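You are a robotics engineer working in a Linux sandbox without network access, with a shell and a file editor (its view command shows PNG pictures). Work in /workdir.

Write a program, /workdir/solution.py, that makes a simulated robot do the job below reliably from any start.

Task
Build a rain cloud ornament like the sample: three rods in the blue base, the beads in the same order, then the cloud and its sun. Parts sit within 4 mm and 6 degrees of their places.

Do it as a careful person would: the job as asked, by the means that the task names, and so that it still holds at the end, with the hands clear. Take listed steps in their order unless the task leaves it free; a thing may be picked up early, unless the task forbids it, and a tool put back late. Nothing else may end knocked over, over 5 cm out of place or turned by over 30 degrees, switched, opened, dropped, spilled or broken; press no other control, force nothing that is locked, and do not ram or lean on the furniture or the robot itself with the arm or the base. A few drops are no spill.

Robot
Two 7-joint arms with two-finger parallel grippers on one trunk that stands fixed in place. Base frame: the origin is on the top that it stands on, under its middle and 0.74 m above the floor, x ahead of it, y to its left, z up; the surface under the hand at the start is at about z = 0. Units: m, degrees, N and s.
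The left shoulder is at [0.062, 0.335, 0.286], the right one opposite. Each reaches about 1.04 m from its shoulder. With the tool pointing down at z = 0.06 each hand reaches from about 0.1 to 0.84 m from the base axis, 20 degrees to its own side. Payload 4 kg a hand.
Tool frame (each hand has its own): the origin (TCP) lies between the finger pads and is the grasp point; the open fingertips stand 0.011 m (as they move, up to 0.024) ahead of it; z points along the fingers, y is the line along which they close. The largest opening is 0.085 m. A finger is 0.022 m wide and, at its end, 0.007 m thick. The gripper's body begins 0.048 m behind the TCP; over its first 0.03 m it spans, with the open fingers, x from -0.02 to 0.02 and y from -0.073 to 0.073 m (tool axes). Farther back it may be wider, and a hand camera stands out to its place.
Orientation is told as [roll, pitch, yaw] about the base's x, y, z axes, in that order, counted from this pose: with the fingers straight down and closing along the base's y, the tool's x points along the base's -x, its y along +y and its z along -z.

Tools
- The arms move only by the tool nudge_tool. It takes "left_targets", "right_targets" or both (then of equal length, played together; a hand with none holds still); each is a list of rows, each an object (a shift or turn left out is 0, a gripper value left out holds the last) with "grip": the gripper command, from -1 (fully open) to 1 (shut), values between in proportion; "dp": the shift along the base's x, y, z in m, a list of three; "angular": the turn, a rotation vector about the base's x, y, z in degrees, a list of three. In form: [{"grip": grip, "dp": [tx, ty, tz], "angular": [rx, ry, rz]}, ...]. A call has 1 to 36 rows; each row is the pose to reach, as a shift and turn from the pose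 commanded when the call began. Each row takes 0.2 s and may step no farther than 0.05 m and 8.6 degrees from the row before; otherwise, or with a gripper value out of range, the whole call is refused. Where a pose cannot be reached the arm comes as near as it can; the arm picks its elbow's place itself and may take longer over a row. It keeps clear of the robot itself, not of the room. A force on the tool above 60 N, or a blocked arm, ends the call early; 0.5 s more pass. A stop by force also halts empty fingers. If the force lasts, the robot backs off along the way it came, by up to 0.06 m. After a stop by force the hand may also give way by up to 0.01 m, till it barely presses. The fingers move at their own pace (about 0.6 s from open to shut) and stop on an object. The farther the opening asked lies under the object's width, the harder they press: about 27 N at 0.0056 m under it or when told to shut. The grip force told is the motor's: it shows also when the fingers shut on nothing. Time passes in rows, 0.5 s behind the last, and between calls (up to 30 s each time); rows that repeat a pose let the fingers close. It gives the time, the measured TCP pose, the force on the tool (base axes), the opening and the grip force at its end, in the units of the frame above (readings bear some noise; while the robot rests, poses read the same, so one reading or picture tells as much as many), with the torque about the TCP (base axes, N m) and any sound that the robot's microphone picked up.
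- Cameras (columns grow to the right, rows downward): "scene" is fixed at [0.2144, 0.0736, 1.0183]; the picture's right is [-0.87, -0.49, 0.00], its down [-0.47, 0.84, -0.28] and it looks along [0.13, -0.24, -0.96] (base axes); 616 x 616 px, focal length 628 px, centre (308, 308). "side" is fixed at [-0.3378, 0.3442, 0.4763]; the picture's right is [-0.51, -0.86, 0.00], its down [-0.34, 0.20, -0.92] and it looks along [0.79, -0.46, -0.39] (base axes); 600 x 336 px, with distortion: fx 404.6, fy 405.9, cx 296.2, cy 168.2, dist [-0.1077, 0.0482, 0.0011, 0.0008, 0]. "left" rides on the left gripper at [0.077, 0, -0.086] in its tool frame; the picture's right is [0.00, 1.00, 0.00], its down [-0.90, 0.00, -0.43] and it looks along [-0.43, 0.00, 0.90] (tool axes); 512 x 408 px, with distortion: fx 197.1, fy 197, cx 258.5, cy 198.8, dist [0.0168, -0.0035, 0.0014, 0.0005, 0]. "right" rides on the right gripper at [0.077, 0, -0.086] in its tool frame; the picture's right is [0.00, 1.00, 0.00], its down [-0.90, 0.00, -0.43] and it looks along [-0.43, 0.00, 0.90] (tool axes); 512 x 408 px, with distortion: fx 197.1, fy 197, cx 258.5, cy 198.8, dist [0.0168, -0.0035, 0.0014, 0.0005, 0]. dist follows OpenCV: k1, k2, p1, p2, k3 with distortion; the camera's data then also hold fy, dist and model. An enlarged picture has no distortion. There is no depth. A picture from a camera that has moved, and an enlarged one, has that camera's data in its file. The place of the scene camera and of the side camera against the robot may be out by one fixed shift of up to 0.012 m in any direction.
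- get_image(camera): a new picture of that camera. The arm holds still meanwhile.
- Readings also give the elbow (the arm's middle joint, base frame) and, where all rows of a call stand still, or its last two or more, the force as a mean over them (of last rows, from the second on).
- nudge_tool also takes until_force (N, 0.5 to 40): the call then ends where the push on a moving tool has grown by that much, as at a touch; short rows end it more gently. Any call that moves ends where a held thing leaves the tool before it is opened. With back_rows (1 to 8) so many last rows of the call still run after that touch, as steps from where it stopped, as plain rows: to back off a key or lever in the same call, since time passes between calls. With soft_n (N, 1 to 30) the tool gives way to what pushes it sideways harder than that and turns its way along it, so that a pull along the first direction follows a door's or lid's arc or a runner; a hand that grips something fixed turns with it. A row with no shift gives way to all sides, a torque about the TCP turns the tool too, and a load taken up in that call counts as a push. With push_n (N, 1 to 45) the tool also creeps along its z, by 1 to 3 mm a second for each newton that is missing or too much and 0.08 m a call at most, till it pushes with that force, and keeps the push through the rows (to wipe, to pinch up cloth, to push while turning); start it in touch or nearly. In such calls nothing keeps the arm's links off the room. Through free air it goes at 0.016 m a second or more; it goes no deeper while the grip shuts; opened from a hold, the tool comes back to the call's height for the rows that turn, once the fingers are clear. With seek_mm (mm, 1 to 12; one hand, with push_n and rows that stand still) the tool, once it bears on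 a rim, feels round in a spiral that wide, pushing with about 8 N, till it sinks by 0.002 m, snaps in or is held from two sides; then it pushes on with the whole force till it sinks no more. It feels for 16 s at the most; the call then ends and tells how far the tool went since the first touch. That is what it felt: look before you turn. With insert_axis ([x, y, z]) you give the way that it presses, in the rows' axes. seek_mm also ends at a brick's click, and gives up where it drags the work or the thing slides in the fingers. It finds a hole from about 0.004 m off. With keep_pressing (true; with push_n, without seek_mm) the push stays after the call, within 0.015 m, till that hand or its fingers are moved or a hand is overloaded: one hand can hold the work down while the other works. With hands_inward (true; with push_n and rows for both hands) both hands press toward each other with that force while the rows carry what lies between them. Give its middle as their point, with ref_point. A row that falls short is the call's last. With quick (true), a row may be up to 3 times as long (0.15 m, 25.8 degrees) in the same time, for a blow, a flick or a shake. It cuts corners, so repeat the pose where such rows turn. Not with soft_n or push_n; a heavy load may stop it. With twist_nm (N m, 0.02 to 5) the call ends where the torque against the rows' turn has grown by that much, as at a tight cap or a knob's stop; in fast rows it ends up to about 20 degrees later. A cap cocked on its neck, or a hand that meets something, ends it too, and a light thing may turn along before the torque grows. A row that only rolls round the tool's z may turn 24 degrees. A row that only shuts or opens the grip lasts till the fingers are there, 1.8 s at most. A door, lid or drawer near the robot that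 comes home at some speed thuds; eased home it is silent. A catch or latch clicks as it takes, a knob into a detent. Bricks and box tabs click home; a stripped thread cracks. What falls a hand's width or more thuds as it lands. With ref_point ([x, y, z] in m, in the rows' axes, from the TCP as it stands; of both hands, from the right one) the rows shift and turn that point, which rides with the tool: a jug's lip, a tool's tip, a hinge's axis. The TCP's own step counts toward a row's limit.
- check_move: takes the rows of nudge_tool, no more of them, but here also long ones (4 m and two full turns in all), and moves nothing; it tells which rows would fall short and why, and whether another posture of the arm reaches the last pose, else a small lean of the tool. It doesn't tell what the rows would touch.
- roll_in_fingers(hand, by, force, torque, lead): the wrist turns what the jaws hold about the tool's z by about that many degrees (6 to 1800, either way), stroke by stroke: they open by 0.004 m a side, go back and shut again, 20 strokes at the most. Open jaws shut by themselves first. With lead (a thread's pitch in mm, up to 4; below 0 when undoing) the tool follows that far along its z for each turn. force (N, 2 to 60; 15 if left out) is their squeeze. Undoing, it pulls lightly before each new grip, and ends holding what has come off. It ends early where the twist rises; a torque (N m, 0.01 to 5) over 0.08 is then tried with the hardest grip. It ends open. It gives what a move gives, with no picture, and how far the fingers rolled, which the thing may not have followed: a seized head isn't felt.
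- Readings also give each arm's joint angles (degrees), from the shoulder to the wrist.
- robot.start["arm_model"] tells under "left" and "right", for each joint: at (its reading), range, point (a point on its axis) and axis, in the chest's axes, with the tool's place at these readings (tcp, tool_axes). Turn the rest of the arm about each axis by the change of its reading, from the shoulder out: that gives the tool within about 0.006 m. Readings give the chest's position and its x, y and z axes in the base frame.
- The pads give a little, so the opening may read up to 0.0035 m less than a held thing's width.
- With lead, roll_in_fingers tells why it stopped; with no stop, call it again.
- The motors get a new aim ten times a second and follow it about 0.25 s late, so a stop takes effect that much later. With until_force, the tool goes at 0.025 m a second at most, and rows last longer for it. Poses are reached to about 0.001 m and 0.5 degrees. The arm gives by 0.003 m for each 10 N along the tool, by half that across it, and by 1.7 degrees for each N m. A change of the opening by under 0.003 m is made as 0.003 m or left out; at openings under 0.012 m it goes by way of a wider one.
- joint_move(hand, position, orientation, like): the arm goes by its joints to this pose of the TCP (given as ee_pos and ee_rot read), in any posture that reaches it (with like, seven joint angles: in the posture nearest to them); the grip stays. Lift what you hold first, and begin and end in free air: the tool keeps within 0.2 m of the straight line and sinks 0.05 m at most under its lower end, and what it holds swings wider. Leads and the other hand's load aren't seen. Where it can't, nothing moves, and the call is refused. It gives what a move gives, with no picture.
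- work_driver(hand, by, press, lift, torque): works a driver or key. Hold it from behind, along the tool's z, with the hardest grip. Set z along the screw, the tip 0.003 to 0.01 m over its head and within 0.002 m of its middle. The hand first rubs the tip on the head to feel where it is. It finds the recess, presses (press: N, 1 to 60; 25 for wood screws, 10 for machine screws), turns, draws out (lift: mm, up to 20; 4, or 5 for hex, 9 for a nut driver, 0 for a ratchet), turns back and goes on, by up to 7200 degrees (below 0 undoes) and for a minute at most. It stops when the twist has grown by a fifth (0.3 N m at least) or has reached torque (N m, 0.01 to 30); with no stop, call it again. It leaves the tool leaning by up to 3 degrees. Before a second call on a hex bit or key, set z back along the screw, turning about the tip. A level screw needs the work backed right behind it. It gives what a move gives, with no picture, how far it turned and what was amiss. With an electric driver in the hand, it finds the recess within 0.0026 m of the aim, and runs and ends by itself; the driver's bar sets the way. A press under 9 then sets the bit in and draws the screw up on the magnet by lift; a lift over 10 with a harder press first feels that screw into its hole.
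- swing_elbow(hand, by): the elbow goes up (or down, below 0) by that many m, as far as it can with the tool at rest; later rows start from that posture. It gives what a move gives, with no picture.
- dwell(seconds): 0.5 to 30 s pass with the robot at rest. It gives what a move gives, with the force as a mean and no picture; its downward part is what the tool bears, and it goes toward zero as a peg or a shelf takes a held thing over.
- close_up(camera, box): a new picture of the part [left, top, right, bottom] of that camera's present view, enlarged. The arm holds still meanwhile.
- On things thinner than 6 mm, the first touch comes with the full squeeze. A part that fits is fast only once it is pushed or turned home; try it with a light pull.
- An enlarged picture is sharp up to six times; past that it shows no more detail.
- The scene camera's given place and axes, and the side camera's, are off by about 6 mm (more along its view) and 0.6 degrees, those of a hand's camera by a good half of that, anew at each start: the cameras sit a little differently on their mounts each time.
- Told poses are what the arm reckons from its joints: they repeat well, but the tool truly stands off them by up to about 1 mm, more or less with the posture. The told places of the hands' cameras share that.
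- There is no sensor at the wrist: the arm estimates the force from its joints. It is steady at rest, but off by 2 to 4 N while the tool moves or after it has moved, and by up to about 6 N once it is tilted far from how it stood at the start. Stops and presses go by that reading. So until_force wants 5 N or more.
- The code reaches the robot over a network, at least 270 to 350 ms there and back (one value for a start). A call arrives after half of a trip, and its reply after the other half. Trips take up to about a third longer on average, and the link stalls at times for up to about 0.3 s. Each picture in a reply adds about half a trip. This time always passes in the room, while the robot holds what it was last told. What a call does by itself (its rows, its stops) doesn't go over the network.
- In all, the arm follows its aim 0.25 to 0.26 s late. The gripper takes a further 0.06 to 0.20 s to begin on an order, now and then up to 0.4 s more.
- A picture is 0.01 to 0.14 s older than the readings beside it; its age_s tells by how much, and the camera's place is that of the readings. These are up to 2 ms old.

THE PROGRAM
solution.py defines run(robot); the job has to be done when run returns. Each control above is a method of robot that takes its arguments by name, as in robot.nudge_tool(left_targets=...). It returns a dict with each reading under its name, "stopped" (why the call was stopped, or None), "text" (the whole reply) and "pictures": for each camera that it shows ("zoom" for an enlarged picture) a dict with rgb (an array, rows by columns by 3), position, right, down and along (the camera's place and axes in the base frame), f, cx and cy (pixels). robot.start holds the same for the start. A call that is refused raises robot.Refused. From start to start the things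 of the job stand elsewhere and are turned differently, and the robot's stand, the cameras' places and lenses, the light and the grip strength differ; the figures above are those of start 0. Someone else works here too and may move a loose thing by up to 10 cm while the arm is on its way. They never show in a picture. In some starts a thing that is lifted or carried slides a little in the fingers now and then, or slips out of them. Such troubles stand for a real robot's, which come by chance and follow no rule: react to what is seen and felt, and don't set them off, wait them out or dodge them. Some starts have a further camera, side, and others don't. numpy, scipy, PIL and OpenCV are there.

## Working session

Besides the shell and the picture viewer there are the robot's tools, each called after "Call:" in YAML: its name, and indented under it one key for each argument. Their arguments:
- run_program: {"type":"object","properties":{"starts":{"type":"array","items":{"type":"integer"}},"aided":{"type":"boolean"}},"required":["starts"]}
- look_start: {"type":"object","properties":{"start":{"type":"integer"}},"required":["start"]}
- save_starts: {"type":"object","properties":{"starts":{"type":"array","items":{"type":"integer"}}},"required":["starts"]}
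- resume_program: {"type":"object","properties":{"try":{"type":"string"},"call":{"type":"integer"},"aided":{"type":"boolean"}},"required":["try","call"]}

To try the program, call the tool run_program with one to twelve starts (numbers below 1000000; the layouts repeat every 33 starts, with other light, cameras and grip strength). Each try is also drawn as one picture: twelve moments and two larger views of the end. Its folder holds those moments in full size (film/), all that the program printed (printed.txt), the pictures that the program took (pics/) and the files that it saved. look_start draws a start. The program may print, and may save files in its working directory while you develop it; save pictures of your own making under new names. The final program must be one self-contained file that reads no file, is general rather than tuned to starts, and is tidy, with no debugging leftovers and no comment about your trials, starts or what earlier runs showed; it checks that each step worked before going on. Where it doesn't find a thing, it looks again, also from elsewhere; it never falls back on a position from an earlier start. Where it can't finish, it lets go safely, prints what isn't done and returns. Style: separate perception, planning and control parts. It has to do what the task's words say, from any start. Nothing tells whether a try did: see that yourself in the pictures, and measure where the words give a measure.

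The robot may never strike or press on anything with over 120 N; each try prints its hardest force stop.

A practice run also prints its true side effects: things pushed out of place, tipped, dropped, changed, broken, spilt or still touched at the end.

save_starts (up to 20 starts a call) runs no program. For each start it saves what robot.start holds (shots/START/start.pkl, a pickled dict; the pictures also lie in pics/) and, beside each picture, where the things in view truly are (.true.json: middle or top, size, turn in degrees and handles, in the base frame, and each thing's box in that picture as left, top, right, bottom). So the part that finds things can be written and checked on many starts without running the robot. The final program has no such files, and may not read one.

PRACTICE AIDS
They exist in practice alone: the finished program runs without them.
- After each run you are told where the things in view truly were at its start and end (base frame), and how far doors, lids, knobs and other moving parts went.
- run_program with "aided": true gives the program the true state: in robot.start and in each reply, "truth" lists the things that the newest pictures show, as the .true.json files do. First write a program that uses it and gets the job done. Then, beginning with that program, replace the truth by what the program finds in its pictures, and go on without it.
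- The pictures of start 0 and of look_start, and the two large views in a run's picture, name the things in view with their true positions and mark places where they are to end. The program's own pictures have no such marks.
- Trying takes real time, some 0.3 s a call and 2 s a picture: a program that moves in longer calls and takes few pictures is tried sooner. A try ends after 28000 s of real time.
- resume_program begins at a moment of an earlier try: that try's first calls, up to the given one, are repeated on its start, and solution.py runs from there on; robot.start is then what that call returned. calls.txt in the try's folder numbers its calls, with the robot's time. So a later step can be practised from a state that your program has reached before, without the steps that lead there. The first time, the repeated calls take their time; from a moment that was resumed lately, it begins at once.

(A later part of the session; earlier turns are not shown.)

```bash
cd /workdir && cat src/10_fit.py src/12_scene.py
```

```text
# ======================================================================================
# Perception
# ======================================================================================


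@dataclass
class Camera:
    """What has been learnt about a hand's camera: its seat on the hand and its colour cast."""
    mount: np.ndarray
    cast: np.ndarray


def sample_at(image, pixels):
    """The image's values at pixels (rows x columns x 2); zero outside it."""
    pixels = np.clip(pixels, -9, 9999).astype(np.float32)
    return cv2.remap(image, pixels, None, cv2.INTER_LINEAR, borderMode=cv2.BORDER_CONSTANT)


def in_the_open(eye, points, balls):
    """Which points have none of the balls (x, y, z, radius) between them and an eye."""
    rays, middles = points - eye, balls[:, :3] - eye
    along = unit(rays) @ middles.T
    hit = length(middles) ** 2 - along ** 2 < balls[:, 3] ** 2
    return ~(hit & (along > 0) & (along < length(rays)[:, None])).any(axis=1)


class View:
    """An enlarged picture from a hand's camera, with its edges and colours worked out."""

    def __init__(self, picture, camera, opening, tcp):
        told = np.eye(4)
        told[:3] = np.transpose([picture[key] for key in ("right", "down", "along", "position")])
        told[:3, :3] = Rotation.from_matrix(told[:3, :3]).as_matrix()
        self.tool, self.camera = told @ inverse(MOUNT), camera
        self.tool[:3, 3] = tcp
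        self.focal, self.centre = picture["f"], np.array([picture["cx"], picture["cy"]]) - 0.5
        self.rgb = cv2.GaussianBlur(np.float32(picture["rgb"]), (0, 0), 0.9)
        self.size = np.array(self.rgb.shape[1::-1])
        self.screens = finger_balls(opening)  # what hides things from this view, in the tool frame
        self._find_edges()

    def _find_edges(self):
        """Keeps each pixel's contrast and the direction across it, the latter at twice its angle."""
        dx, dy = (cv2.Sobel(self.rgb, -1, *order, scale=1 / 8) for order in ((1, 0), (0, 1)))
        xx, yy, xy = (dx * dx).mean(axis=2), (dy * dy).mean(axis=2), (dx * dy).mean(axis=2)
        self.contrast = np.sqrt(xx + yy)
        noise = 2 * np.median(self.contrast) + 0.5
        self.grain = np.dstack([xx - yy, 2 * xy]) / (xx + yy + noise ** 2)[..., None]
        angle = np.arctan2(2 * xy, xx - yy) / 2
        across, pixels = np.dstack([np.cos(angle), np.sin(angle)]), np.dstack(np.indices(angle.shape)[::-1])
        beside = np.maximum(sample_at(self.contrast, pixels + across), sample_at(self.contrast, pixels - across))
        self.crests = (self.contrast >= beside) & (self.contrast > noise)
        self._spread = None, None

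    def spread_edges(self, blur):
        """The directions of the edges, spread over about so many pixels."""
        blur = 1.3 ** round(np.log(max(blur, 1)) / np.log(1.3))
        if self._spread[0] != blur:
            field = cv2.GaussianBlur(self.grain * self.crests[..., None], (0, 0), blur) * np.float32(2.5 * blur)
            self._spread = blur, field / np.maximum(length(field), 1)[..., None]
        return self._spread[1]

    @property
    def pose(self):
        return self.tool @ self.camera.mount

    def project(self, points):
        local = place(inverse(self.pose), points)
        return self.centre + self.focal * local[..., :2] / np.maximum(local[..., 2:], 1e-4)

    def scale(self, point):
        """Pixels per metre at a point."""
        return self.focal / max(place(inverse(self.pose), point)[2], 0.02)

    def frames(self, points, margin=4):
        pixels = self.project(points)
        return ((pixels > margin) & (pixels < self.size - 1 - margin)).all(axis=-1)

    def shows(self, points):
        """Which points are in the picture and not hidden."""
        return self.frames(points) & in_the_open(self.camera.mount[:3, 3], place(inverse(self.tool), points), self.screens)

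    def past(self, things):
        """The same view, with these things also hiding what is behind them."""
        view = copy.copy(self)
        for thing in things:
            balls = thing_balls(thing.kind, inverse(self.tool) @ thing.pose)
            near = self.frames(place(self.tool, balls[:, :3]), -0.02 * self.scale(thing.middle))
            view.screens = np.r_[view.screens, balls[near]]
        return view

    def tones(self, points):
        """Logarithms of red, green and blue at points (rows x columns x 3), free of colour cast."""
        return np.log(sample_at(self.rgb, self.project(points)) + 8) - self.camera.cast


def visible_edges(shape, pose, view):
    """The points and directions of the edges that a view shows of a shape at a pose."""
    points, directions, one, other = shape.edges.transpose(1, 0, 2)
    sight = unit(place(inverse(pose), view.pose[:3, 3]) - points)
    facing = np.array([(one * sight).sum(axis=1), (other * sight).sum(axis=1)])
    outline = (facing.max(axis=0) > 0) & (facing.min(axis=0) <= 0)
    seen = np.flatnonzero(outline | shape.creases & (facing.min(axis=0) > 0.1))
    seen = seen[view.shows(place(pose, points[seen]))]
    corners, first, second = shape.walls.transpose(1, 0, 2)
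    normals = np.cross(first, second)
    offsets = points[seen, None] - corners
    reach = -(offsets * normals).sum(axis=2) / (sight[seen] @ normals.T + 1e-15)
    hits = offsets + reach[..., None] * sight[seen, None]
    within = [np.abs((hits * side).sum(axis=2) / length(side) ** 2 - 0.5) < 0.5 for side in (first, second)]
    seen = seen[~((reach > 0.5 * MM) & within[0] & within[1]).any(axis=1)]
    return points[seen], directions[seen]


def drawn(view, pose, points, directions):
    """Edges as a view pictures them: pixels, normals, and the normals at twice their angle."""
    pixels = view.project(place(pose, points))
    along = unit(view.project(place(pose, points + directions * 1e-4)) - pixels)
    x, y = -along[:, 1], along[:, 0]
    return pixels, np.c_[x, y], np.c_[x * x - y * y, 2 * x * y]


def nearest_edges(view, pixels, normals, doubled, reach):
    """How far along each normal the picture has a matching edge, and how clear that is (0 to 1)."""
    steps = np.arange(-np.ceil(reach) - 1, np.ceil(reach) + 2)
    line = pixels[:, None] + steps[:, None] * normals[:, None]
    contrast = sample_at(view.contrast, line)
    clear = np.clip((sample_at(view.grain, line) * doubled[:, None]).sum(axis=2) * 2 - 0.7, 0, 1)[:, 1:-1]
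    before, here, after = contrast[:, :-2], contrast[:, 1:-1], contrast[:, 2:]
    clear *= (here >= before) & (here > after)
    offsets = steps[1:-1] + np.clip(0.5 * (after - before) / np.maximum(2 * here - before - after, 1e-6), -1, 1)
    best = np.arange(len(pixels)), (clear * here ** 0.4 * np.exp(-1.5 * (offsets / reach) ** 2)).argmax(axis=1)
    return offsets[best], clear[best]


@dataclass
class Match:
    """A fitted pose, the share of the shape's edges that were found there, and how many were sought."""
    pose: np.ndarray
    quality: float = 0.0
    count: int = 0


@dataclass
class Freedom:
    """How far a pose is likely to be off: shifts (mm) and turns (degrees) in the axes of a frame."""
    shifts: tuple
    turns: tuple
    frame: np.ndarray = None  # without one, the base's axes at the middle of the shape


RESTING = Freedom((50, 50, 1), (0.2, 0.2, 20))


def best_offset(shape, pose, views, offsets, step):
    """The score of the shift, among offsets about step apart, at which a shape's edges fit best."""
    scores, count = np.zeros(len(offsets)), 0
    for view in views:
        points, directions = visible_edges(shape, pose, view)
        if len(points):
            sparse = slice(None, None, len(points) // 150 + 1)
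            doubled = drawn(view, pose, points[sparse], directions[sparse])[2]
            field = view.spread_edges(0.7 * step * view.scale(pose[:3, 3]))
            found = sample_at(field, view.project(place(pose, points[sparse]) + offsets[:, None]))
            scores += (found * doubled).sum(axis=2).mean(axis=1) * len(points)
            count += len(points)
    return scores.max() / (count + 10), offsets[scores.argmax()]


def refine(shape, guess, views, freedom, offset=(0, 0, 0), slack=2 * MM):
    """Draws a shape, from a guess shifted by offset, onto the edges within slack of it."""
    frame = shift(*place(guess, shape.edges[:, 0].mean(axis=0))) if freedom.frame is None else freedom.frame
    spread = np.r_[np.multiply(freedom.shifts, MM), freedom.turns]
    change = np.r_[offset @ frame[:3, :3], 0, 0, 0] / spread
    local = inverse(frame) @ guess

    def posed(amounts):
        return frame @ shift(*(amounts * spread)[:3]) @ turn(*(amounts * spread)[3:]) @ local

    for narrowing in (1, 1, 0.7, 0.5, 0.3, 0.15, 0, 0):
        pose, nudged = posed(change), [posed(change + nudge) for nudge in np.eye(6) * 1e-4]
        stiffness, pull, found = np.eye(6), -change, []
        for view in views:
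            points, directions = visible_edges(shape, pose, view)
            if not len(points):
                continue
            scale = view.scale(place(pose, points.mean(axis=0)))
            reach = 1.5 + scale * (0.2 * MM + slack * narrowing)
            pixels, normals, doubled = drawn(view, pose, points, directions)
            misses, clear = nearest_edges(view, pixels, normals, doubled, reach)
            slopes = ((view.project([place(p, points) for p in nudged]) - pixels) * normals).sum(axis=2) / 1e-4
            weights = clear / (1 + (2.5 * misses / reach) ** 2) * min(1, 80 / len(points)) * (2 / reach)
            stiffness, pull = stiffness + (slopes * weights) @ slopes.T, pull + slopes @ (weights * misses)
            found += list(clear * np.exp(-(misses / reach * 1.3) ** 4))
        change = change + np.linalg.solve(stiffness, pull)
    return Match(posed(change), np.sum(found) / (len(found) + 5), len(found))


def grid(reach, step, axes=np.eye(3)[:2]):
    """Offsets about step apart along some axes, out to reach (one value, or one for each axis)."""
    spans = [np.arange(-round(r / step), round(r / step) + 1) * step for r in np.broadcast_to(reach, len(axes))]
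    return np.array(list(itertools.product(*spans))) @ axes


def locate(shape, guesses, views, freedom, reach, step, axes=np.eye(3)[:2]):
    """The best match of a shape within reach of any of the guessed poses."""
    offsets = grid(reach, step, axes)
    tries = sorted(((*best_offset(shape, guess, views, offsets, step), guess) for guess in guesses),
                   key=lambda attempt: -attempt[0])
    return max((refine(shape, guess, views, freedom, offset, step) for _, offset, guess in tries[:4]),
               key=lambda match: match.quality)


def colours(tones):
    """Which of these tones are blue, teal, warm (wood, brass or yellow) or plain grey."""
    red, green, blue = np.moveaxis(tones, -1, 0)
    cool = np.maximum(green, blue) - red > 0.27
    return {"blue": cool & (blue - green > 0.1), "teal": cool & (blue - green <= 0.1),
            "warm": red - blue > 0.19, "grey": ~cool & (red - blue < 0.09) & (red < np.log(245))}


def colour_cast(views):
    """The tint of the grey table, as the commonest tint of the least warm pixels."""
    tones = np.log(np.vstack([view.rgb[::6, ::6].reshape(-1, 3) for view in views]) + 8)
    tints = tones - tones[:, 1:2]
    warmth = tints[:, 0] - tints[:, 2]
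    cast = np.zeros(3)
    for window in (0.2, 0.12, 0.08, 0.06):
        cast = np.median(tints[np.abs(warmth - (cast[0] - cast[2])) < window], axis=0)
    return cast


CELL = 4 * MM
PLAN = np.dstack(np.meshgrid(np.arange(-0.32, 1.0, CELL), np.arange(-1.0, 0.9, CELL), 0.0))


def plan_share(views, colour, height):
    """For each cell of the table plan at a height, the share of its views that see this colour."""
    votes, seen = np.zeros((2, *PLAN.shape[:2]), np.float32)
    for view in views:
        framed = view.frames(PLAN + height * UP, 1)
        votes += framed & colours(view.tones(PLAN + height * UP))[colour]
        seen += framed
    return votes / np.maximum(seen, 1)


def open_table(views):
    """Points that span the wide grey areas in the views: table, and therefore free of walls."""
    margin = 0.05
    core = ndimage.distance_transform_edt(plan_share(views, "grey", 0.0) > 0.4) * CELL > margin
    labels = ndimage.label(core)[0]
    core &= np.bincount(labels.ravel())[labels] > 150
    if not core.any():
        return np.empty((0, 2))
    return (cv2.convexHull(np.float32(PLAN[core][:, :2])) + circle(0, 0, margin, 24)).reshape(-1, 2)


def outline(points):
    """The sides of the convex area around points, each as its normal and distance."""
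    corners = cv2.approxPolyDP(cv2.convexHull(np.float32(points)), 0.004, True)[:, 0]
    normals = unit(np.roll(corners, -1, axis=0) - corners)[:, ::-1] * [1, -1]
    return np.c_[normals, (normals * corners).sum(axis=1)]


def peaks(scores, floor, spacing):
    """The cells of the local maxima above a floor, best first."""
    cells = np.argwhere((scores > floor) & (scores >= ndimage.maximum_filter(scores, 2 * spacing + 1)))
    kept = []
    for cell in sorted(map(tuple, cells), key=lambda cell: -scores[cell]):
        if all(np.abs(np.subtract(cell, other)).max() > spacing for other in kept):
            kept.append(cell)
    return kept


def patches(share, half_sizes, count):
    """The likeliest poses on the table of a rectangle that stands out in a plan of one colour."""
    span = int(length(np.array(half_sizes)) / CELL) + 5
    offsets = np.dstack(np.meshgrid(*[np.arange(-span, span + 1) * CELL] * 2))
    yaws, scores = np.arange(0, 180, 7.5), []
    for yaw in yaws:
        beyond = (np.abs(offsets @ turn(z=yaw)[:2, :2]) - half_sizes).max(axis=2)
        inside, around = beyond <= 0, (beyond > CELL) & (beyond < 4 * CELL)
        scores.append(cv2.filter2D(share, -1, inside / inside.sum() - around / around.sum()))
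    best = np.argmax(scores, axis=0)
    return [shift(*PLAN[cell]) @ turn(z=yaws[best[cell]]) for cell in peaks(np.max(scores, axis=0), 0.2, 6)[:count]]


def bead_colour(pose, views):
    """The colour that most of a bead's flanks show."""
    votes = {"white": 0.0, "blue": 0.0, "teal": 0.0}
    middle = place(pose, (0, 0, 13 * MM))
    for view in views:
        ring = middle + circle(0, 0, 6 * MM, 16) @ view.pose[:3, :2].T
        seen = colours(view.tones(ring[None])[0])
        seen["white"] = ~seen["blue"] & ~seen["teal"]
        for colour in votes:
            votes[colour] += (seen[colour] & view.shows(ring)).sum()
    return max(votes, key=votes.get)


def lettered_side(pose, views):
    """-1 or 1 for the long side of a base that bears the lettering; 0 where the views don't tell."""
    evidence = 0.0
    for side, view in itertools.product((-1, 1), views):
        face = place(pose, (grid((50, 5), 1, np.eye(3)[::2]) + (0, side * 36, 15)) * MM)
        squareness = side * unit(view.pose[:3, 3] - face.mean(axis=0)) @ pose[:3, 1]
        if squareness > 0.25 and view.shows(face).all():
            red = view.tones(face[None])[0, :, 0]
            low, high = np.percentile(red, (15, 85))
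            evidence += side * squareness * np.clip((high - low - 0.4) / 0.15, -1, 1)
    return int(np.sign(evidence)) if abs(evidence) > 0.2 else 0


def locate_bead(centre, floor, views, reach, step):
    """The best match of a bead near a point, be it upright, upside down or on its side."""
    upright = shift(centre[0], centre[1], floor)
    inverted = upright @ shift(z=BEAD_HEIGHT) @ turn(x=180)
    lying = [upright @ turn(z=yaw) @ RESTS["bead"][1] for yaw in range(0, 360, 10)]
    standing = Freedom((50, 50, 1), (1, 1, 0.1))
    matches = [locate(SHAPES["bead"], guesses, views, freedom, reach, step) for guesses, freedom in
               (([upright], standing), ([inverted], standing), (lying, Freedom((50, 50, 1), (4, 4, 20))))]
    return max(zip(matches, (0.04, -0.04, 0)), key=lambda pair: pair[0].quality + pair[1])[0]


def locate_held(load, views):
    """The match, in the tool frame, of a held thing that may have slid or turned between the pads."""
    shape, slide, aside, swing, tips = {"bead": ("bead", 8, 5, 15, (-8, 0, 8)), "rod": ("rod ends", 14, 0.3, 3, (0,)),
                                        "cloud": ("cloud", 12, 5, 9, (0,)), "sun": ("sun", 12, 5, 9, (0,))}[load.kind]
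    tool = views[-1].tool
    for view in views:
        view.tool = tool  # the load rides with the camera; only the background differs
    pads = tool @ shift(z=0.012) @ turn(y=bearing(-tool[2, [2, 0]]))  # its z points downhill
    guesses = [pads @ shift(z=slide * 0.6 * MM) @ turn(tip, angle) @ inverse(pads) @ tool @ load.pose
               for angle in np.linspace(-swing, swing, 9) for tip in tips]
    squareness = 0.5 + max(tips) / 2
    freedom = Freedom((aside, 1, 20), (squareness, swing / 3, squareness), pads)
    match = locate(SHAPES[shape], guesses, views, freedom, (aside * MM, slide * MM), 0.7 * MM, pads[:3, [0, 2]].T)
    match.pose = inverse(tool) @ match.pose
    return match


SUPPORTS = ("board", "holder", "base")


class Scene:
    """What is known of the table: its things, the robot's fixed parts and the room's outline."""

    # Colour, height and half sizes (mm) by which each large thing shows in the table plan.
    PATCHES = {"sample": ("blue", 60, (75, 36)), "base": ("blue", 22, (75, 36)), "holder": ("warm", 18, (85, 65)),
               "board": ("warm", 9, (75, 75)), "cloud": ("warm", 42, (62, 6))}
    COUNTS = {"sample": 1, "base": 1, "holder": 1, "board": 1, "cloud": 1, "sun": 1, "rod": 3, "bead": 9}

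    def __init__(self, fixed, open_points):
        self.fixed, self.things, self.open_points = fixed, [], open_points

    def all(self, *kinds):
        return [thing for thing in self.things if thing.kind in kinds]

    def one(self, kind):
        return next(iter(self.all(kind)), None)

    def loose(self, kind, colour=None):
        return [thing for thing in self.all(kind) if thing.seat is None and colour in (None, thing.colour)]

    def near(self, point, kinds, distance):
        """The things of some kinds, but for fitted parts, within a distance of a point; nearest first."""
        gaps = {thing: Room(thing_solids([thing]), NO_WALLS).gaps(point[None, None], 0.0)[0]
                for thing in self.all(*kinds) if thing.seat is None}
        return [thing for thing in sorted(gaps, key=gaps.get) if gaps[thing] < distance]

    def forget(self, thing):
        """Drops a thing, and what rests on it, from what is known."""
        riders = [part for part in self.all("bead", "rod", "sun") if part.seat is None
                  and thing in self.near(part.pose[:3, 3], SUPPORTS, 0.01)]
        self.things = [other for other in self.things if other is not thing and other not in riders]

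    def add(self, thing):
        """Takes in a thing. Beads that were placed without knowing that it may bear them are dropped."""
        self.things.append(thing)
        for bead in self.loose("bead"):
            if thing in self.near(bead.middle, SUPPORTS, 0.012):
                self.forget(bead)
        self.update(thing, thing.pose)
        self.widen(place(thing.pose, SHAPES[thing.kind].edges[::5, 0])[:, :2])

    def update(self, thing, pose):
        thing.pose = pose
        for part in self.things if thing.kind == "base" else ():
            if part.seat is not None:
                part.pose = pose @ part.seat

    def widen(self, points):
        self.open_points = cv2.convexHull(np.float32(np.r_[self.open_points, points]))[:, 0]

    def room(self, without=(), extra=(), leeway=0.0):
        """Walls are taken to rise wherever the open table ends, except at the robot's own back."""
        walls = outline(self.open_points)
        walls[:, 2] += leeway + 0.15 * (walls[:, 0] < -0.5)
        solids = thing_solids([thing for thing in self.things if thing not in without])
        return Room(self.fixed + solids + list(extra), walls)

    def floor(self, points):
        """The height of what a loose thing would rest on at each point."""
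        height = np.zeros(np.shape(points)[:-1])
        for pose, half, rounding in thing_solids(self.all(*SUPPORTS)):
            if not rounding:
                over = (np.abs(place(inverse(pose), points))[..., :2] < half[:2]).all(axis=-1)
                height = np.maximum(height, over * (pose[2, 3] + half[2]))
        return height

    def in_sight(self, point, view, without=()):
        """Whether a point is in a view with nothing known in front of it."""
        sight = np.linspace(point, view.pose[:3, 3], 80)[None]
        return view.shows(point[None])[0] and self.room(without, leeway=1).gaps(sight, 0.0)[0] > 2 * MM

    def round_spots(self, views):
        """The middles of whatever looks like a bead and is nothing known, likeliest first."""
        cells = np.dstack(np.meshgrid(*[np.arange(PLAN[0, 0, k], PLAN[-1, -1, k], CELL / 2) for k in (0, 1)], 0.0))
        cells[..., 2] = self.floor(cells) + 12 * MM
        on_table = np.ones(cells.shape[:2], bool)
        for *normal, distance in outline(self.open_points):
            on_table &= cells[..., :2] @ normal < distance + 0.15
        roundness = np.zeros(cells.shape[:2])
        for view in views:
            framed = view.frames(cells) & on_table
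            roundness[framed] = np.maximum(roundness[framed], ball_scores(view, cells[framed], 12.4 * MM))
        spots = [cells[cell] for cell in peaks(roundness, 0.42, 4)[:60]]
        return [spot for spot in spots if any(self.in_sight(spot, view) for view in views)]

    def large_spots(self, kind, views):
        """Rough matches for a large thing that stands on the table, best first."""
        colour, height, half_sizes = self.PATCHES[kind]
        matches = []
        for patch in patches(plan_share(views, colour, height * MM), np.multiply(half_sizes, MM), 4):
            if any(self.in_sight(place(patch, (0, 0, height * MM)), view, self.fitted()) for view in views):
                guesses = [patch @ turn(z=flip + yaw) for flip in (0, 180) for yaw in np.arange(-9, 10, 3)]
                matches.append(locate(SHAPES[kind], guesses, views, RESTING, 0.021, 3 * MM))
        return sorted((match for match in matches if match.quality > 0.4), key=lambda match: -match.quality)

    def fitted(self):
        return [thing for thing in self.things if thing.seat is not None]


def ball_scores(view, centres, radius):
    """How well the outline of a ball at each centre lies on the edges of a view."""
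    if not len(centres):
        return np.zeros(0)
    sight = unit(centres - view.pose[:3, 3])
    down = unit(np.cross(sight, view.pose[:3, 0]))
    right = np.cross(down, sight)
    field, scores = view.spread_edges(1.7), np.zeros(len(centres))
    for x, y in circle(0, 0, 1, 14):
        pixels = np.clip(np.rint(view.project(centres + radius * (x * right + y * down))), 0, view.size - 1).astype(int)
        scores += field[pixels[:, 1], pixels[:, 0]] @ (x * x - y * y, 2 * x * y)
    return scores / 14


def calibrate(view):
    """Sets a camera's seat on its hand from a view of the open fingers; tells whether that worked."""
    camera = view.pose
    view.screens = view.screens[:0]
    guesses = [shift(*(camera[:3, 2] * depth)) @ view.tool for depth in np.arange(-14, 15, 2) * MM]
    match = locate(SHAPES["fingers"], guesses, [view], Freedom((5, 5, 7), (0.5, 0.5, 0.5), camera),
                   0.012, 0.8 * MM, camera[:3, :2].T)
    if match.quality > 0.6:
        view.camera.mount = inverse(match.pose) @ camera
    return match.quality > 0.6
```

```bash
cd /workdir && cat src/20_planning.py
```

```text
# ======================================================================================
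# Planning
# ======================================================================================


class Arm:
    """Kinematics of one arm, in the posture with the elbow straight above its reach."""

    LOW = np.array([-170, -100, -175, 12, -150, 12, -163])
    HIGH = np.array([170, 120, 175, 142, 150, 112, 163])

    def __init__(self, model, chest):
        points = np.array(model["point"]) + chest
        self.side = -np.sign(model["axis"][0][2])
        self.shoulder = np.array([*points[0, :2], points[1, 2]])
        self.links = length(np.diff([*points[1::2], np.add(model["tcp"], chest)], axis=0))

    def chain(self, joints):
        """Elbows, wrists and tool poses for rows of joint angles."""
        q = np.atleast_2d(joints) * [-self.side, 1, self.side, 1, self.side, 1, self.side]
        upper = Rotation.from_euler("ZY", q[:, :2], degrees=True).as_matrix()
        fore = upper @ Rotation.from_euler("ZY", q[:, 2:4], degrees=True).as_matrix()
        tool = fore @ Rotation.from_euler("ZYZ", q[:, 4:] + [0, 0, 180], degrees=True).as_matrix()
        elbows = self.shoulder + self.links[0] * upper[:, :, 2]
        wrists = elbows + self.links[1] * fore[:, :, 2]
        poses = np.tile(np.eye(4), (len(q), 1, 1))
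        poses[:, :3, :3] = tool
        poses[:, :3, 3] = wrists + self.links[2] * tool[:, :, 2]
        return elbows, wrists, poses

    def joints(self, poses):
        """Rows of joint angles for tool poses; out of reach, the elbow comes out straight."""
        poses = np.reshape(poses, (-1, 4, 4))
        upper, fore, hand = self.links
        wrist = poses[:, :3, 3] - hand * poses[:, :3, 2] - self.shoulder
        pan = np.arctan2(wrist[:, 1], wrist[:, 0])
        cosine = (length(wrist) ** 2 - upper ** 2 - fore ** 2) / (2 * upper * fore)
        bend = np.arccos(np.clip(cosine, -1, 1))
        stoop = (np.arctan2(length(wrist[:, :2]), wrist[:, 2])
                 - np.arctan2(fore * np.sin(bend), upper + fore * np.cos(bend)))
        forearm = Rotation.from_euler("ZY", np.c_[pan, stoop + bend]).as_matrix()
        rest = forearm.transpose(0, 2, 1) @ poses[:, :3, :3] * [-1, -1, 1]
        return np.degrees(np.c_[-self.side * pan, stoop, 0 * pan, bend,
                                self.side * np.arctan2(rest[:, 1, 2], rest[:, 0, 2]),
                                np.arccos(np.clip(rest[:, 2, 2], -1, 1)),
                                self.side * np.arctan2(rest[:, 2, 1], -rest[:, 2, 0])])

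    def slack(self, joints):
        """Degrees left to the nearest joint limit, for each row."""
        return np.minimum(joints - self.LOW, self.HIGH - joints).min(axis=-1)


def fingertip_reach(opening):
    """How far the fingertips stand ahead of the TCP: they swing on a link as they close."""
    return np.sqrt(0.0575 ** 2 - (opening / 2 - 0.0057) ** 2) - 0.033


def hand_balls(opening):
    """The hand and wrist as balls (x, y, z, radius) in the tool frame."""
    half, tip = opening / 2 / MM, fingertip_reach(opening) / MM
    side = [(x, half + 3.5, tip - 3.7 - 6 * k, 3.7) for x in (-7.5, -2.5, 2.5, 7.5) for k in range(6)]
    side += [(x, half + y, tip - 0.5, 0.6) for x in (-10.5, 10.5) for y in (0.5, 6.5)]
    side += [(0, half + 7.5, tip - 13 - 7 * k, 7.5) for k in range(5)]
    for x in (-1, 1):
        side += list(np.linspace((5 * x, half + 25, tip - 51, 10), (5 * x, 53 + 0.3 * half, -74, 10), 6))
        side += list(np.linspace((12 * x, half + 6, tip - 64, 8), (12 * x, 14, -80, 8), 5))
        side += [(6 * x, half + 11, tip - 48, 10), (3 * x, 6, -60, 12), (3 * x, 18, -62, 12)]
    side += [(0, 24, -86, 21), (60, 24, -155, 26)]
    ring = np.radians(np.arange(15, 180, 30))
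    side += [(26 * np.cos(a), 26 * np.sin(a), -112, 13) for a in ring]
    middle = [(-43, 0, -97, 21), (-43, 0, -112, 21), (81, 0, -100, 21), (55, 0, -118, 12), (0, 0, -140, 40)]
    middle += [(0, 0, z, 46) for z in range(-175, -320, -28)]
    return np.vstack([side, np.multiply(side, [1, -1, 1, 1]), middle]) * MM


def finger_balls(opening):
    balls = hand_balls(opening)
    return balls[balls[:, 2] > -0.075]


def thing_balls(kind, pose):
    """A thing as balls, in the frame in which its pose is given."""
    balls = []
    for middle, half, rounding in SOLIDS[kind]:
        core = np.array(half) - min(half)
        spans = [np.linspace(-h, h, int(h / 4) + 1 + (h > 0)) for h in core]
        points = place(pose, (np.array(list(itertools.product(*spans))) + middle) * MM)
        balls.append(np.c_[points, np.full(len(points), (rounding + min(half)) * MM)])
    return np.vstack(balls)


def thing_solids(things):
    return [(thing.pose @ shift(*np.multiply(middle, MM)), np.multiply(half, MM), rounding * MM)
            for thing in things for middle, half, rounding in SOLIDS[thing.kind]]


def capsule(start, end, radius):
    way = np.subtract(end, start)
    pose = shift(*(start + way / 2)) @ turn(z=bearing(way)) @ turn(y=angle_between(way, UP))
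    return pose, np.array([0, 0, length(way) / 2]), radius


def column_solids(arm):
    return [capsule(arm.shoulder * [1, 1, 0], arm.shoulder, 0.053), (shift(*arm.shoulder), np.zeros(3), 0.078)]


def arm_solids(arm, joints):
    (elbow,), (wrist,), (tool,) = arm.chain(joints)
    return [capsule(arm.shoulder, elbow, 0.08), capsule(elbow, wrist, 0.075),
            capsule(wrist, place(tool, (0, 0, -0.12)), 0.07),
            (tool @ shift(0.022, 0, -0.08), np.array([0.06, 0.055, 0.085]), 0.04)]


MAST_SOLIDS = [capsule(np.array([-0.01, 0, 0.1]), np.array([-0.15, 0, 0.9]), 0.03),
               (shift(0, 0, 0.02), np.array([0.005, 0.005, 0.02]), 0.042),
               (shift(-0.025, 0, 0.09), np.array([0.09, 0.022, 0.008]), 0.01)]


NO_WALLS = [(1, 0, np.inf)]


class Room:
    """What an arm has to keep clear of: rounded boxes, and walls as (normal, distance)."""

    def __init__(self, solids, walls):
        self.frames = np.array([inverse(pose)[:3] for pose, _, _ in solids], np.float32)
        self.halves = np.array([half for _, half, _ in solids], np.float32)
        self.roundings = np.array([rounding for _, _, rounding in solids], np.float32)
        self.walls = np.array(walls, np.float32)

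    def admit(self, points, radii, gap):
        """Moves the walls out where these balls are nearer to them than gap."""
        extent = (points[..., :2] @ self.walls[:, :2].T + radii[:, None]).max(axis=(0, 1))
        self.walls[:, 2] = np.maximum(self.walls[:, 2], extent + gap)

    def gaps(self, points, radii):
        """For each set of balls (sets x balls x 3), the least distance to anything."""
        flat = points.reshape(-1, 3).T.astype(np.float32)
        nearest = (self.walls[:, 2:] - self.walls[:, :2] @ flat[:2]).min(axis=0)
        for frame, half, rounding in zip(self.frames, self.halves, self.roundings):
            beyond = np.maximum(np.abs(frame[:, :3] @ flat + frame[:, 3:]) - half[:, None], 0)
            nearest = np.minimum(nearest, np.sqrt(np.einsum("ij,ij->j", beyond, beyond)) - rounding)
        return (nearest.reshape(points.shape[:2]) - radii).min(axis=1)


class Space:
    """The poses and paths that are open to one arm, with its hand and load given as balls."""

    TRAVEL_GAP = 0.025

    def __init__(self, arm, balls, room):
        self.arm, self.balls, self.room = arm, balls, room

    def behind_fingers(self):
        """The same space for all of the arm but its fingers."""
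        return Space(self.arm, self.balls[self.balls[:, 2] < -0.05], self.room)

    def body(self, joints):
        """The middles, for each row of joint angles, and the radii of the balls of hand and limbs."""
        elbows, wrists, poses = self.arm.chain(joints)
        points = np.concatenate([self.balls[:, :3] @ poses[:, :3, :3].transpose(0, 2, 1) + poses[:, None, :3, 3],
                                 np.linspace((self.arm.shoulder + elbows) / 2, elbows, 5, axis=1),
                                 np.linspace(elbows, wrists, 8, axis=1)], axis=1)
        return points, np.r_[self.balls[:, 3], np.full(5, 0.08), np.linspace(0.08, 0.055, 8)]

    def gaps(self, joints):
        """The least distance of arm, hand and load to anything, for rows of joint angles."""
        points, radii = self.body(joints)
        table = (points[:, :, 2] - radii).min(axis=1)
        from_column = points[:, :len(self.balls)] - self.arm.shoulder
        from_column[:, :, 2] = np.maximum(from_column[:, :, 2], 0)
        column = (length(from_column) - self.balls[:, 3]).min(axis=1) - 0.07
        return np.minimum.reduce([self.room.gaps(points, radii), table, column])


class Route:
    """Finds joint waypoints between two postures; near either end it may be as tight as it is there."""

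    def __init__(self, space, start, end):
        self.space, self.arm, self.start, self.end = space, space.arm, start, end
        ends = np.array([start, end])
        space.room.admit(*space.body(ends), Space.TRAVEL_GAP + 0.002)
        self.end_points, self.end_gaps = self.arm.chain(ends)[2][:, :3, 3], space.gaps(ends)

    def _free(self, start, end):
        count = int((np.abs(end - start) * [1, 1, 1, 1, 0.5, 0.5, 0.2]).max() / 1.2) + 2
        joints = np.linspace(start, end, count)
        distances = length(self.arm.chain(joints)[2][:, None, :3, 3] - self.end_points)
        needed = np.minimum((self.end_gaps - 0.003 + 0.15 * distances).min(axis=1), Space.TRAVEL_GAP)
        return (self.space.gaps(joints) >= needed).all()

    def _lifted(self, joints, height):
        """These joints with the tool raised to a height, and drawn in as far as that needs."""
        pose = self.arm.chain(joints)[2][0]
        pose[2, 3] = max(pose[2, 3], height)
        inward = unit((self.arm.shoulder - pose[:3, 3]) * [1, 1, 0])
        options = self.arm.joints([shift(*(inward * way)) @ pose for way in (0, 0.05, -0.05, 0.1, -0.1, 0.2)])
        usable = (self.arm.slack(options) >= min(0, self.arm.slack(joints))) & (np.abs(options - joints).max(axis=1) < 120)
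        return options[usable][0] if usable.any() else joints

    def find(self):
        """The waypoints, or None."""
        start, end = self.start, self.end
        for height in (0.0, 0.12, 0.2, 0.26, 0.32, 0.38, 0.44):
            way = [start, self._lifted(start, height), self._lifted(end, height), end]
            if all(self._free(a, b) for a, b in zip(way, way[1:])):
                return self._shortened(way)
        way = self._explore(start, end)
        return way and self._shortened(way)

    def _explore(self, start, end):
        """Grows a tree of free moves from either end until the two can be joined."""
        random = np.random.default_rng(0)
        trees = [[[start]], [[end]]]
        for attempt in range(1200):
            tree, other = trees[attempt % 2], trees[1 - attempt % 2]
            branch = tree[random.integers(len(tree))]
            node = np.clip(branch[-1] + random.normal(0, [20, 12, 0, 12, 20, 20, 50]) * random.random(),
                           self.arm.LOW, self.arm.HIGH)
            node = self._lifted(node, random.uniform(0.0, 0.45))
            if not self._free(branch[-1], node):
                continue
            tree.append(branch + [node])
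            partner = min(other, key=lambda way: length((way[-1] - node)[:6]))
            if self._free(node, partner[-1]):
                way = tree[-1] + partner[::-1]
                return way[::-1] if attempt % 2 else way
        return None

    def _shortened(self, way):
        kept, at = [way[0]], 0
        while at < len(way) - 1:
            at = next(k for k in range(len(way) - 1, at, -1)
                      if k == at + 1 or self._free(way[at], way[k]))
            kept.append(way[at])
        return kept


@dataclass
class Hold:
    """A way to hold a thing: its pose in the tool frame, and its width between the pads."""
    pose: np.ndarray
    width: float
    cost: float
    grazing: bool  # the thing is so thin that the fingers have to feel for what it lies on


def pinch(frame, tilt, width, cost, inset, aside=0.0, grazing=False):
    """The hold from above a frame of the thing, across its y, with the camera tilted up by tilt."""
    tool = frame @ TOOL_DOWN @ turn(y=tilt) @ shift(-aside, 0, inset - fingertip_reach(width))
    return Hold(inverse(tool), width, cost, grazing)


def low_pinch(frame, tilt, width, cost, slant, depth, aside):
    """A pinch whose lowest corner reaches depth below the frame while the tool slants so much."""
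    aside *= -np.clip(slant / 25, -1, 1)
    inset = (depth - (11 * MM - abs(aside)) * abs(np.sin(np.radians(slant)))) / np.cos(np.radians(slant))
    return pinch(frame, tilt, width, cost, inset, aside, depth < 3 * MM)


def bead_holds(lean):
    belly = shift(z=BEAD_BELLY)
    if lean < 30:
        return [low_pinch(belly, tilt, 25 * MM, cost, tilt, 7.3 * MM, 2.5 * MM)
                for tilt, cost in ((12, 0), (0, 0), (24, 1), (-12, 0.7), (-24, 2), (34, 3))]
    across = [low_pinch(belly, side * tilt, 25 * MM, abs(tilt - lean) / 30, side * (tilt - lean), 9.3 * MM, 3.5 * MM)
              for tilt in (106, 90, 78, 66, 56, 124, 143, 160, 180) if abs(tilt - lean) < 58 for side in (1, -1)]
    ends = [low_pinch(shift(z=BEAD_HEIGHT / 2) @ turn(x=end), tilt, 28 * MM, 2, tilt, 6 * MM, 0)
            for end in (90, -90) for tilt in (0, 20, -20)]
    return across + ends


def cloud_holds(lean):
    if lean < 45:
        return [pinch(shift(x * MM, 0, z * MM) @ turn(z=yaw), tilt, 15 * MM, abs(x) / 25 + abs(tilt - 12) / 20, 14 * MM)
                for x, z in ((-3, 36), (-30, 40), (25, 28), (52, 26), (-55, 26))
                for tilt in (12, 0, 24, -12, 40, -30) for yaw in (180, 0)]
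    return [low_pinch(shift(x * MM, 0, height / 2) @ turn(x=face) @ turn(z=yaw), tilt, height, abs(x) / 40 + abs(tilt) / 15,
                      tilt, 5.6 * MM, 0)
            for x, height in ((-21, 58.5 * MM), (59, 36.5 * MM))
            for face in (90, -90) for yaw in (0, 180) for tilt in (0, 20, -20, 40, -40)]


def holds(thing):
    """The ways in which a thing, as it stands or lies, may be taken."""
    if thing.kind == "bead":
        return bead_holds(thing.lean)
    if thing.kind == "cloud":
        return cloud_holds(thing.lean)
    if thing.lean < 30:
        height, inset = (112, 16) if thing.kind == "rod" else (44, 14)
        return [pinch(shift(z=height * MM), tilt, 6 * MM, abs(tilt) / 12, inset * MM) for tilt in (0, 10, -10, 20, -20, 35, -35)]
    frames, width = [shift(z=z * MM) for z in (112, 92, 72)], 6 * MM
    if thing.kind == "sun":
        frames, width = [shift(z=39 * MM) @ turn(z=90)], 41 * MM
    return [low_pinch(frame, side * (90 - slant), width, number + slant / 20, -side * slant, 2.2 * MM, 7 * MM)
            for number, frame in enumerate(frames) for slant in (0, 15, 30) for side in (-1, 1)]


def likenesses(kind):
    """The turns that leave a thing looking the same."""
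    step = {"rod": 15, "bead": 15, "sun": 180, "cloud": 360}[kind]
    return np.array([turn(z=yaw) for yaw in range(0, 360, step)])


def effort(joints, other):
    """A small cost for the way between postures."""
    return np.abs(joints - other).max(axis=-1) / 150


def descent_costs(space, tools, rise, posture):
    """For each tool pose, how awkward it is to come straight down to it; infinite if impossible."""
    heights = np.r_[0, np.linspace(6 * MM, max(rise, 6 * MM), int(rise / 0.02) + 2)]
    poses = np.array([shift(z=height) for height in heights]) @ tools[:, None]
    joints = space.arm.joints(poses).reshape(len(tools), len(heights), 7)
    slack = space.arm.slack(joints).min(axis=1)
    costs = np.full(len(tools), np.inf)
    usable = np.flatnonzero((slack > 0) & (np.ptp(joints, axis=1).max(axis=1) < 60))
    if len(usable):
        usable = usable[space.gaps(joints[usable, 0]) > 0.2 * MM]
    if len(usable):
        gaps = space.gaps(joints[usable, 1:].reshape(-1, 7)).reshape(len(usable), -1).min(axis=1)
        roomy = space.behind_fingers().gaps(joints[usable][:, [0, -1]].reshape(-1, 7)).reshape(-1, 2).min(axis=1)
        awkward = (6 * np.exp(-gaps / (2.5 * MM)) + 4 * np.exp(-roomy / (12 * MM)) + 3 * np.exp(-slack[usable] / 6)
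                   + np.abs(joints[usable, 0, 6]) / 400 + effort(joints[usable, -1], posture))
        costs[usable] = np.where((gaps > 0.8 * MM) & (roomy > 3 * MM), awkward, np.inf)
    return costs


@dataclass
class Goal:
    """Poses at which a thing may be let go, all at one cost, and the height of the way in from above."""
    poses: np.ndarray
    cost: float
    rise: float


@dataclass
class Transfer:
    cost: float
    thing: Thing
    hold: Hold
    opening: float
    pick: np.ndarray


RELEASE_GAP = 8 * MM
PICK_RISE = 0.065


def plan_put(arm, room, grasp, width, goals, posture):
    """The cost of the best way to bring a held thing to one of its goals, and its pose there."""
    space = Space(arm, hand_balls(width + RELEASE_GAP), room)
    best = np.inf, None
    for goal in goals:
        if goal.cost < best[0] - 0.7:
            costs = goal.cost + descent_costs(space, goal.poses @ inverse(grasp), goal.rise, posture)
            best = min(best, (costs.min(), goal.poses[costs.argmin()]), key=lambda option: option[0])
    return best


def plan_transfer(arm, room, thing, goals, posture):
    """The best way for an arm to take a thing so that it can bring it to a goal, or None."""
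    best, turns = None, likenesses(thing.kind)
    if thing.kind == "rod":
        turns = np.r_[turns, shift(z=ROD_LENGTH) @ turn(x=180) @ turns]
    for hold in holds(thing):
        if best and hold.cost > best.cost - 1:
            continue
        tools = thing.pose @ turns @ inverse(hold.pose)
        picks = []
        for spare, penalty in ((16 * MM, 0), (9 * MM, 0.7), (4 * MM, 2.5)):
            costs = penalty + descent_costs(Space(arm, hand_balls(hold.width + spare), room), tools, PICK_RISE, posture)
            costs += np.abs(tools[:, 2, 1]) * 6
            picks.append((costs.min(), hold.width + spare, tools[costs.argmin()]))
        pick_cost, opening, pick = min(picks, key=lambda option: option[0])
        if np.isfinite(pick_cost):
            cost = hold.cost + pick_cost + plan_put(arm, room, hold.pose, hold.width, goals, arm.joints(pick)[0])[0]
            if cost < (best.cost if best else np.inf):
                best = Transfer(cost, thing, hold, opening, pick)
    return best


@dataclass(eq=False)
class Seat:
    """A part's place in the ornament: its pose in the base's frame, and how far it slides in."""
    kind: str
    colour: str
    pose: np.ndarray
    entry: float

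    HOVER = 14 * MM

    def goals(self, base):
        """A bead may be let go on its rod above its place where the hand can't follow it down."""
        lifts = np.array([0, 4, 12, 20, 30, 40, 48] if self.kind == "bead" else [0]) * MM
        return [Goal(raised(base @ self.pose, lift) @ likenesses(self.kind), lift / 0.03, self.entry + self.HOVER - lift)
                for lift in lifts if lift == 0 or lift < self.entry - 0.03]

    def mouth(self):
        """Points, in the base's frame, all around what the part goes into or onto."""
        rods = HOLES if self.kind == "cloud" else HOLES[np.abs(HOLES[:, 0] - self.pose[0, 3]) < MM]
        tips = [(x, 0, ROD_TOP - below * MM) for x in rods[:, 0] for below in (-2, 15)]
        middles = tips if self.kind in ("bead", "cloud") else [place(self.pose, (0, 0, self.entry))]
        ring = np.c_[circle(0, 0, (10 if self.kind == "sun" else 6) * MM, 6), np.zeros(6)]
        return np.vstack([middle + ring for middle in middles])

    def __str__(self):
        return f"{self.colour} {self.kind}".strip()


def plan_seats(order):
    """All seats in the order of work, given the beads' colours rod by rod from the bottom up."""
    rods = (1, 0, 2)
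    seats = [Seat("rod", "", shift(*HOLES[rod]) @ shift(z=-HOLE_DEPTH), HOLE_DEPTH) for rod in rods]
    seats += [Seat("bead", order[rod][level], bead_seat(rod, level), ROD_TOP - bead_seat(rod, level)[2, 3])
              for rod in rods for level in range(3)]
    return seats + [Seat("cloud", "", CLOUD_SEAT, POCKET_DEPTH), Seat("sun", "", CLOUD_SEAT @ SUN_IN_CLOUD, SLOT_DEPTH)]


def free_spots(room, arms, count):
    """Poses on the table with the most room around them, well within reach of both arms."""
    cells = PLAN[::4, ::4]
    gaps = room.gaps(cells.reshape(-1, 1, 3) + 0.01 * UP, 0.0).reshape(cells.shape[:2])
    reaches = np.array([length((cells - arm.shoulder)[..., :2]) for arm in arms])
    scores = np.minimum(gaps, 0.09) - 0.15 * np.abs(reaches - 0.45).max(axis=0)
    ahead = cells[..., 0] > arms[0].shoulder[0] + 0.08
    return [shift(*cells[cell]) for cell in peaks(np.where(ahead & (gaps > 0.04), scores, -1), -0.5, 4)[:count]]


def free_rests(kind, room, arms):
    """Poses in which a part could rest on free spots of the table, facing every way."""
    poses = [spot @ turn(z=yaw) @ rest for spot in free_spots(room, arms, 3) for rest in RESTS[kind]
             for yaw in range(0, 1 if rest is RESTS["bead"][0] else 360, 40)]
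    balls = np.array([thing_balls(kind, pose) for pose in poses])
    return [pose for pose, own in zip(poses, balls) if room.gaps(own[None, :, :3], own[:, 3])[0] > 0.015]


def resting_goals(kind, pose, cost):
    return [Goal(raised(pose, lift * MM) @ likenesses(kind), cost + lift, PICK_RISE) for lift in (0.5, 2)]


def plan_look(space, posture, point, distance, azimuths, slant):
    """The cost and the joint angles of the best place from which the hand's camera sees a point.

    The camera stands off the vertical by about slant, toward about one of the azimuths.
    """
    options = list(itertools.product(azimuths, (0, -20, 20, -40, 40), (0, -12, 12), (1, 1.3, 1.7), range(0, 360, 45)))
    poses = np.array([shift(*point) @ turn(z=azimuth + swerve) @ turn(y=slant + nod) @ TOOL_DOWN @ turn(z=roll)
                      @ shift(-MOUNT[0, 3], 0, -MOUNT[2, 3] - distance * farther)
                      for azimuth, swerve, nod, farther, roll in options])
    joints = space.arm.joints(poses)
    costs = (np.abs(np.array(options)[:, 1:4]) @ [1 / 20, 1 / 12, 3]
             + effort(joints, posture) + np.exp(-space.arm.slack(joints) / 6))
    costs[space.arm.slack(joints) <= 0] = np.inf
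    for index in np.argsort(costs)[:np.isfinite(costs).sum()]:
        eye = place(poses[index], MOUNT[:3, 3])
        sight = np.linspace(point + unit(eye - point) * 0.06, eye, 24)[None]
        if space.room.gaps(sight, 0.0)[0] > 0.012 and space.gaps(joints[index])[0] > 0.03:
            return costs[index], joints[index]
    return np.inf, None


def high_posture(arm, inward, stoop=-5, bend=80, nod=0, roll=0):
    """Joint angles with the hand hanging high over the table, panned toward the other arm by inward."""
    return np.array([arm.side * np.sign(arm.shoulder[1]) * inward, stoop, 0, bend, 0, 180 - stoop - bend - nod, roll], float)
```

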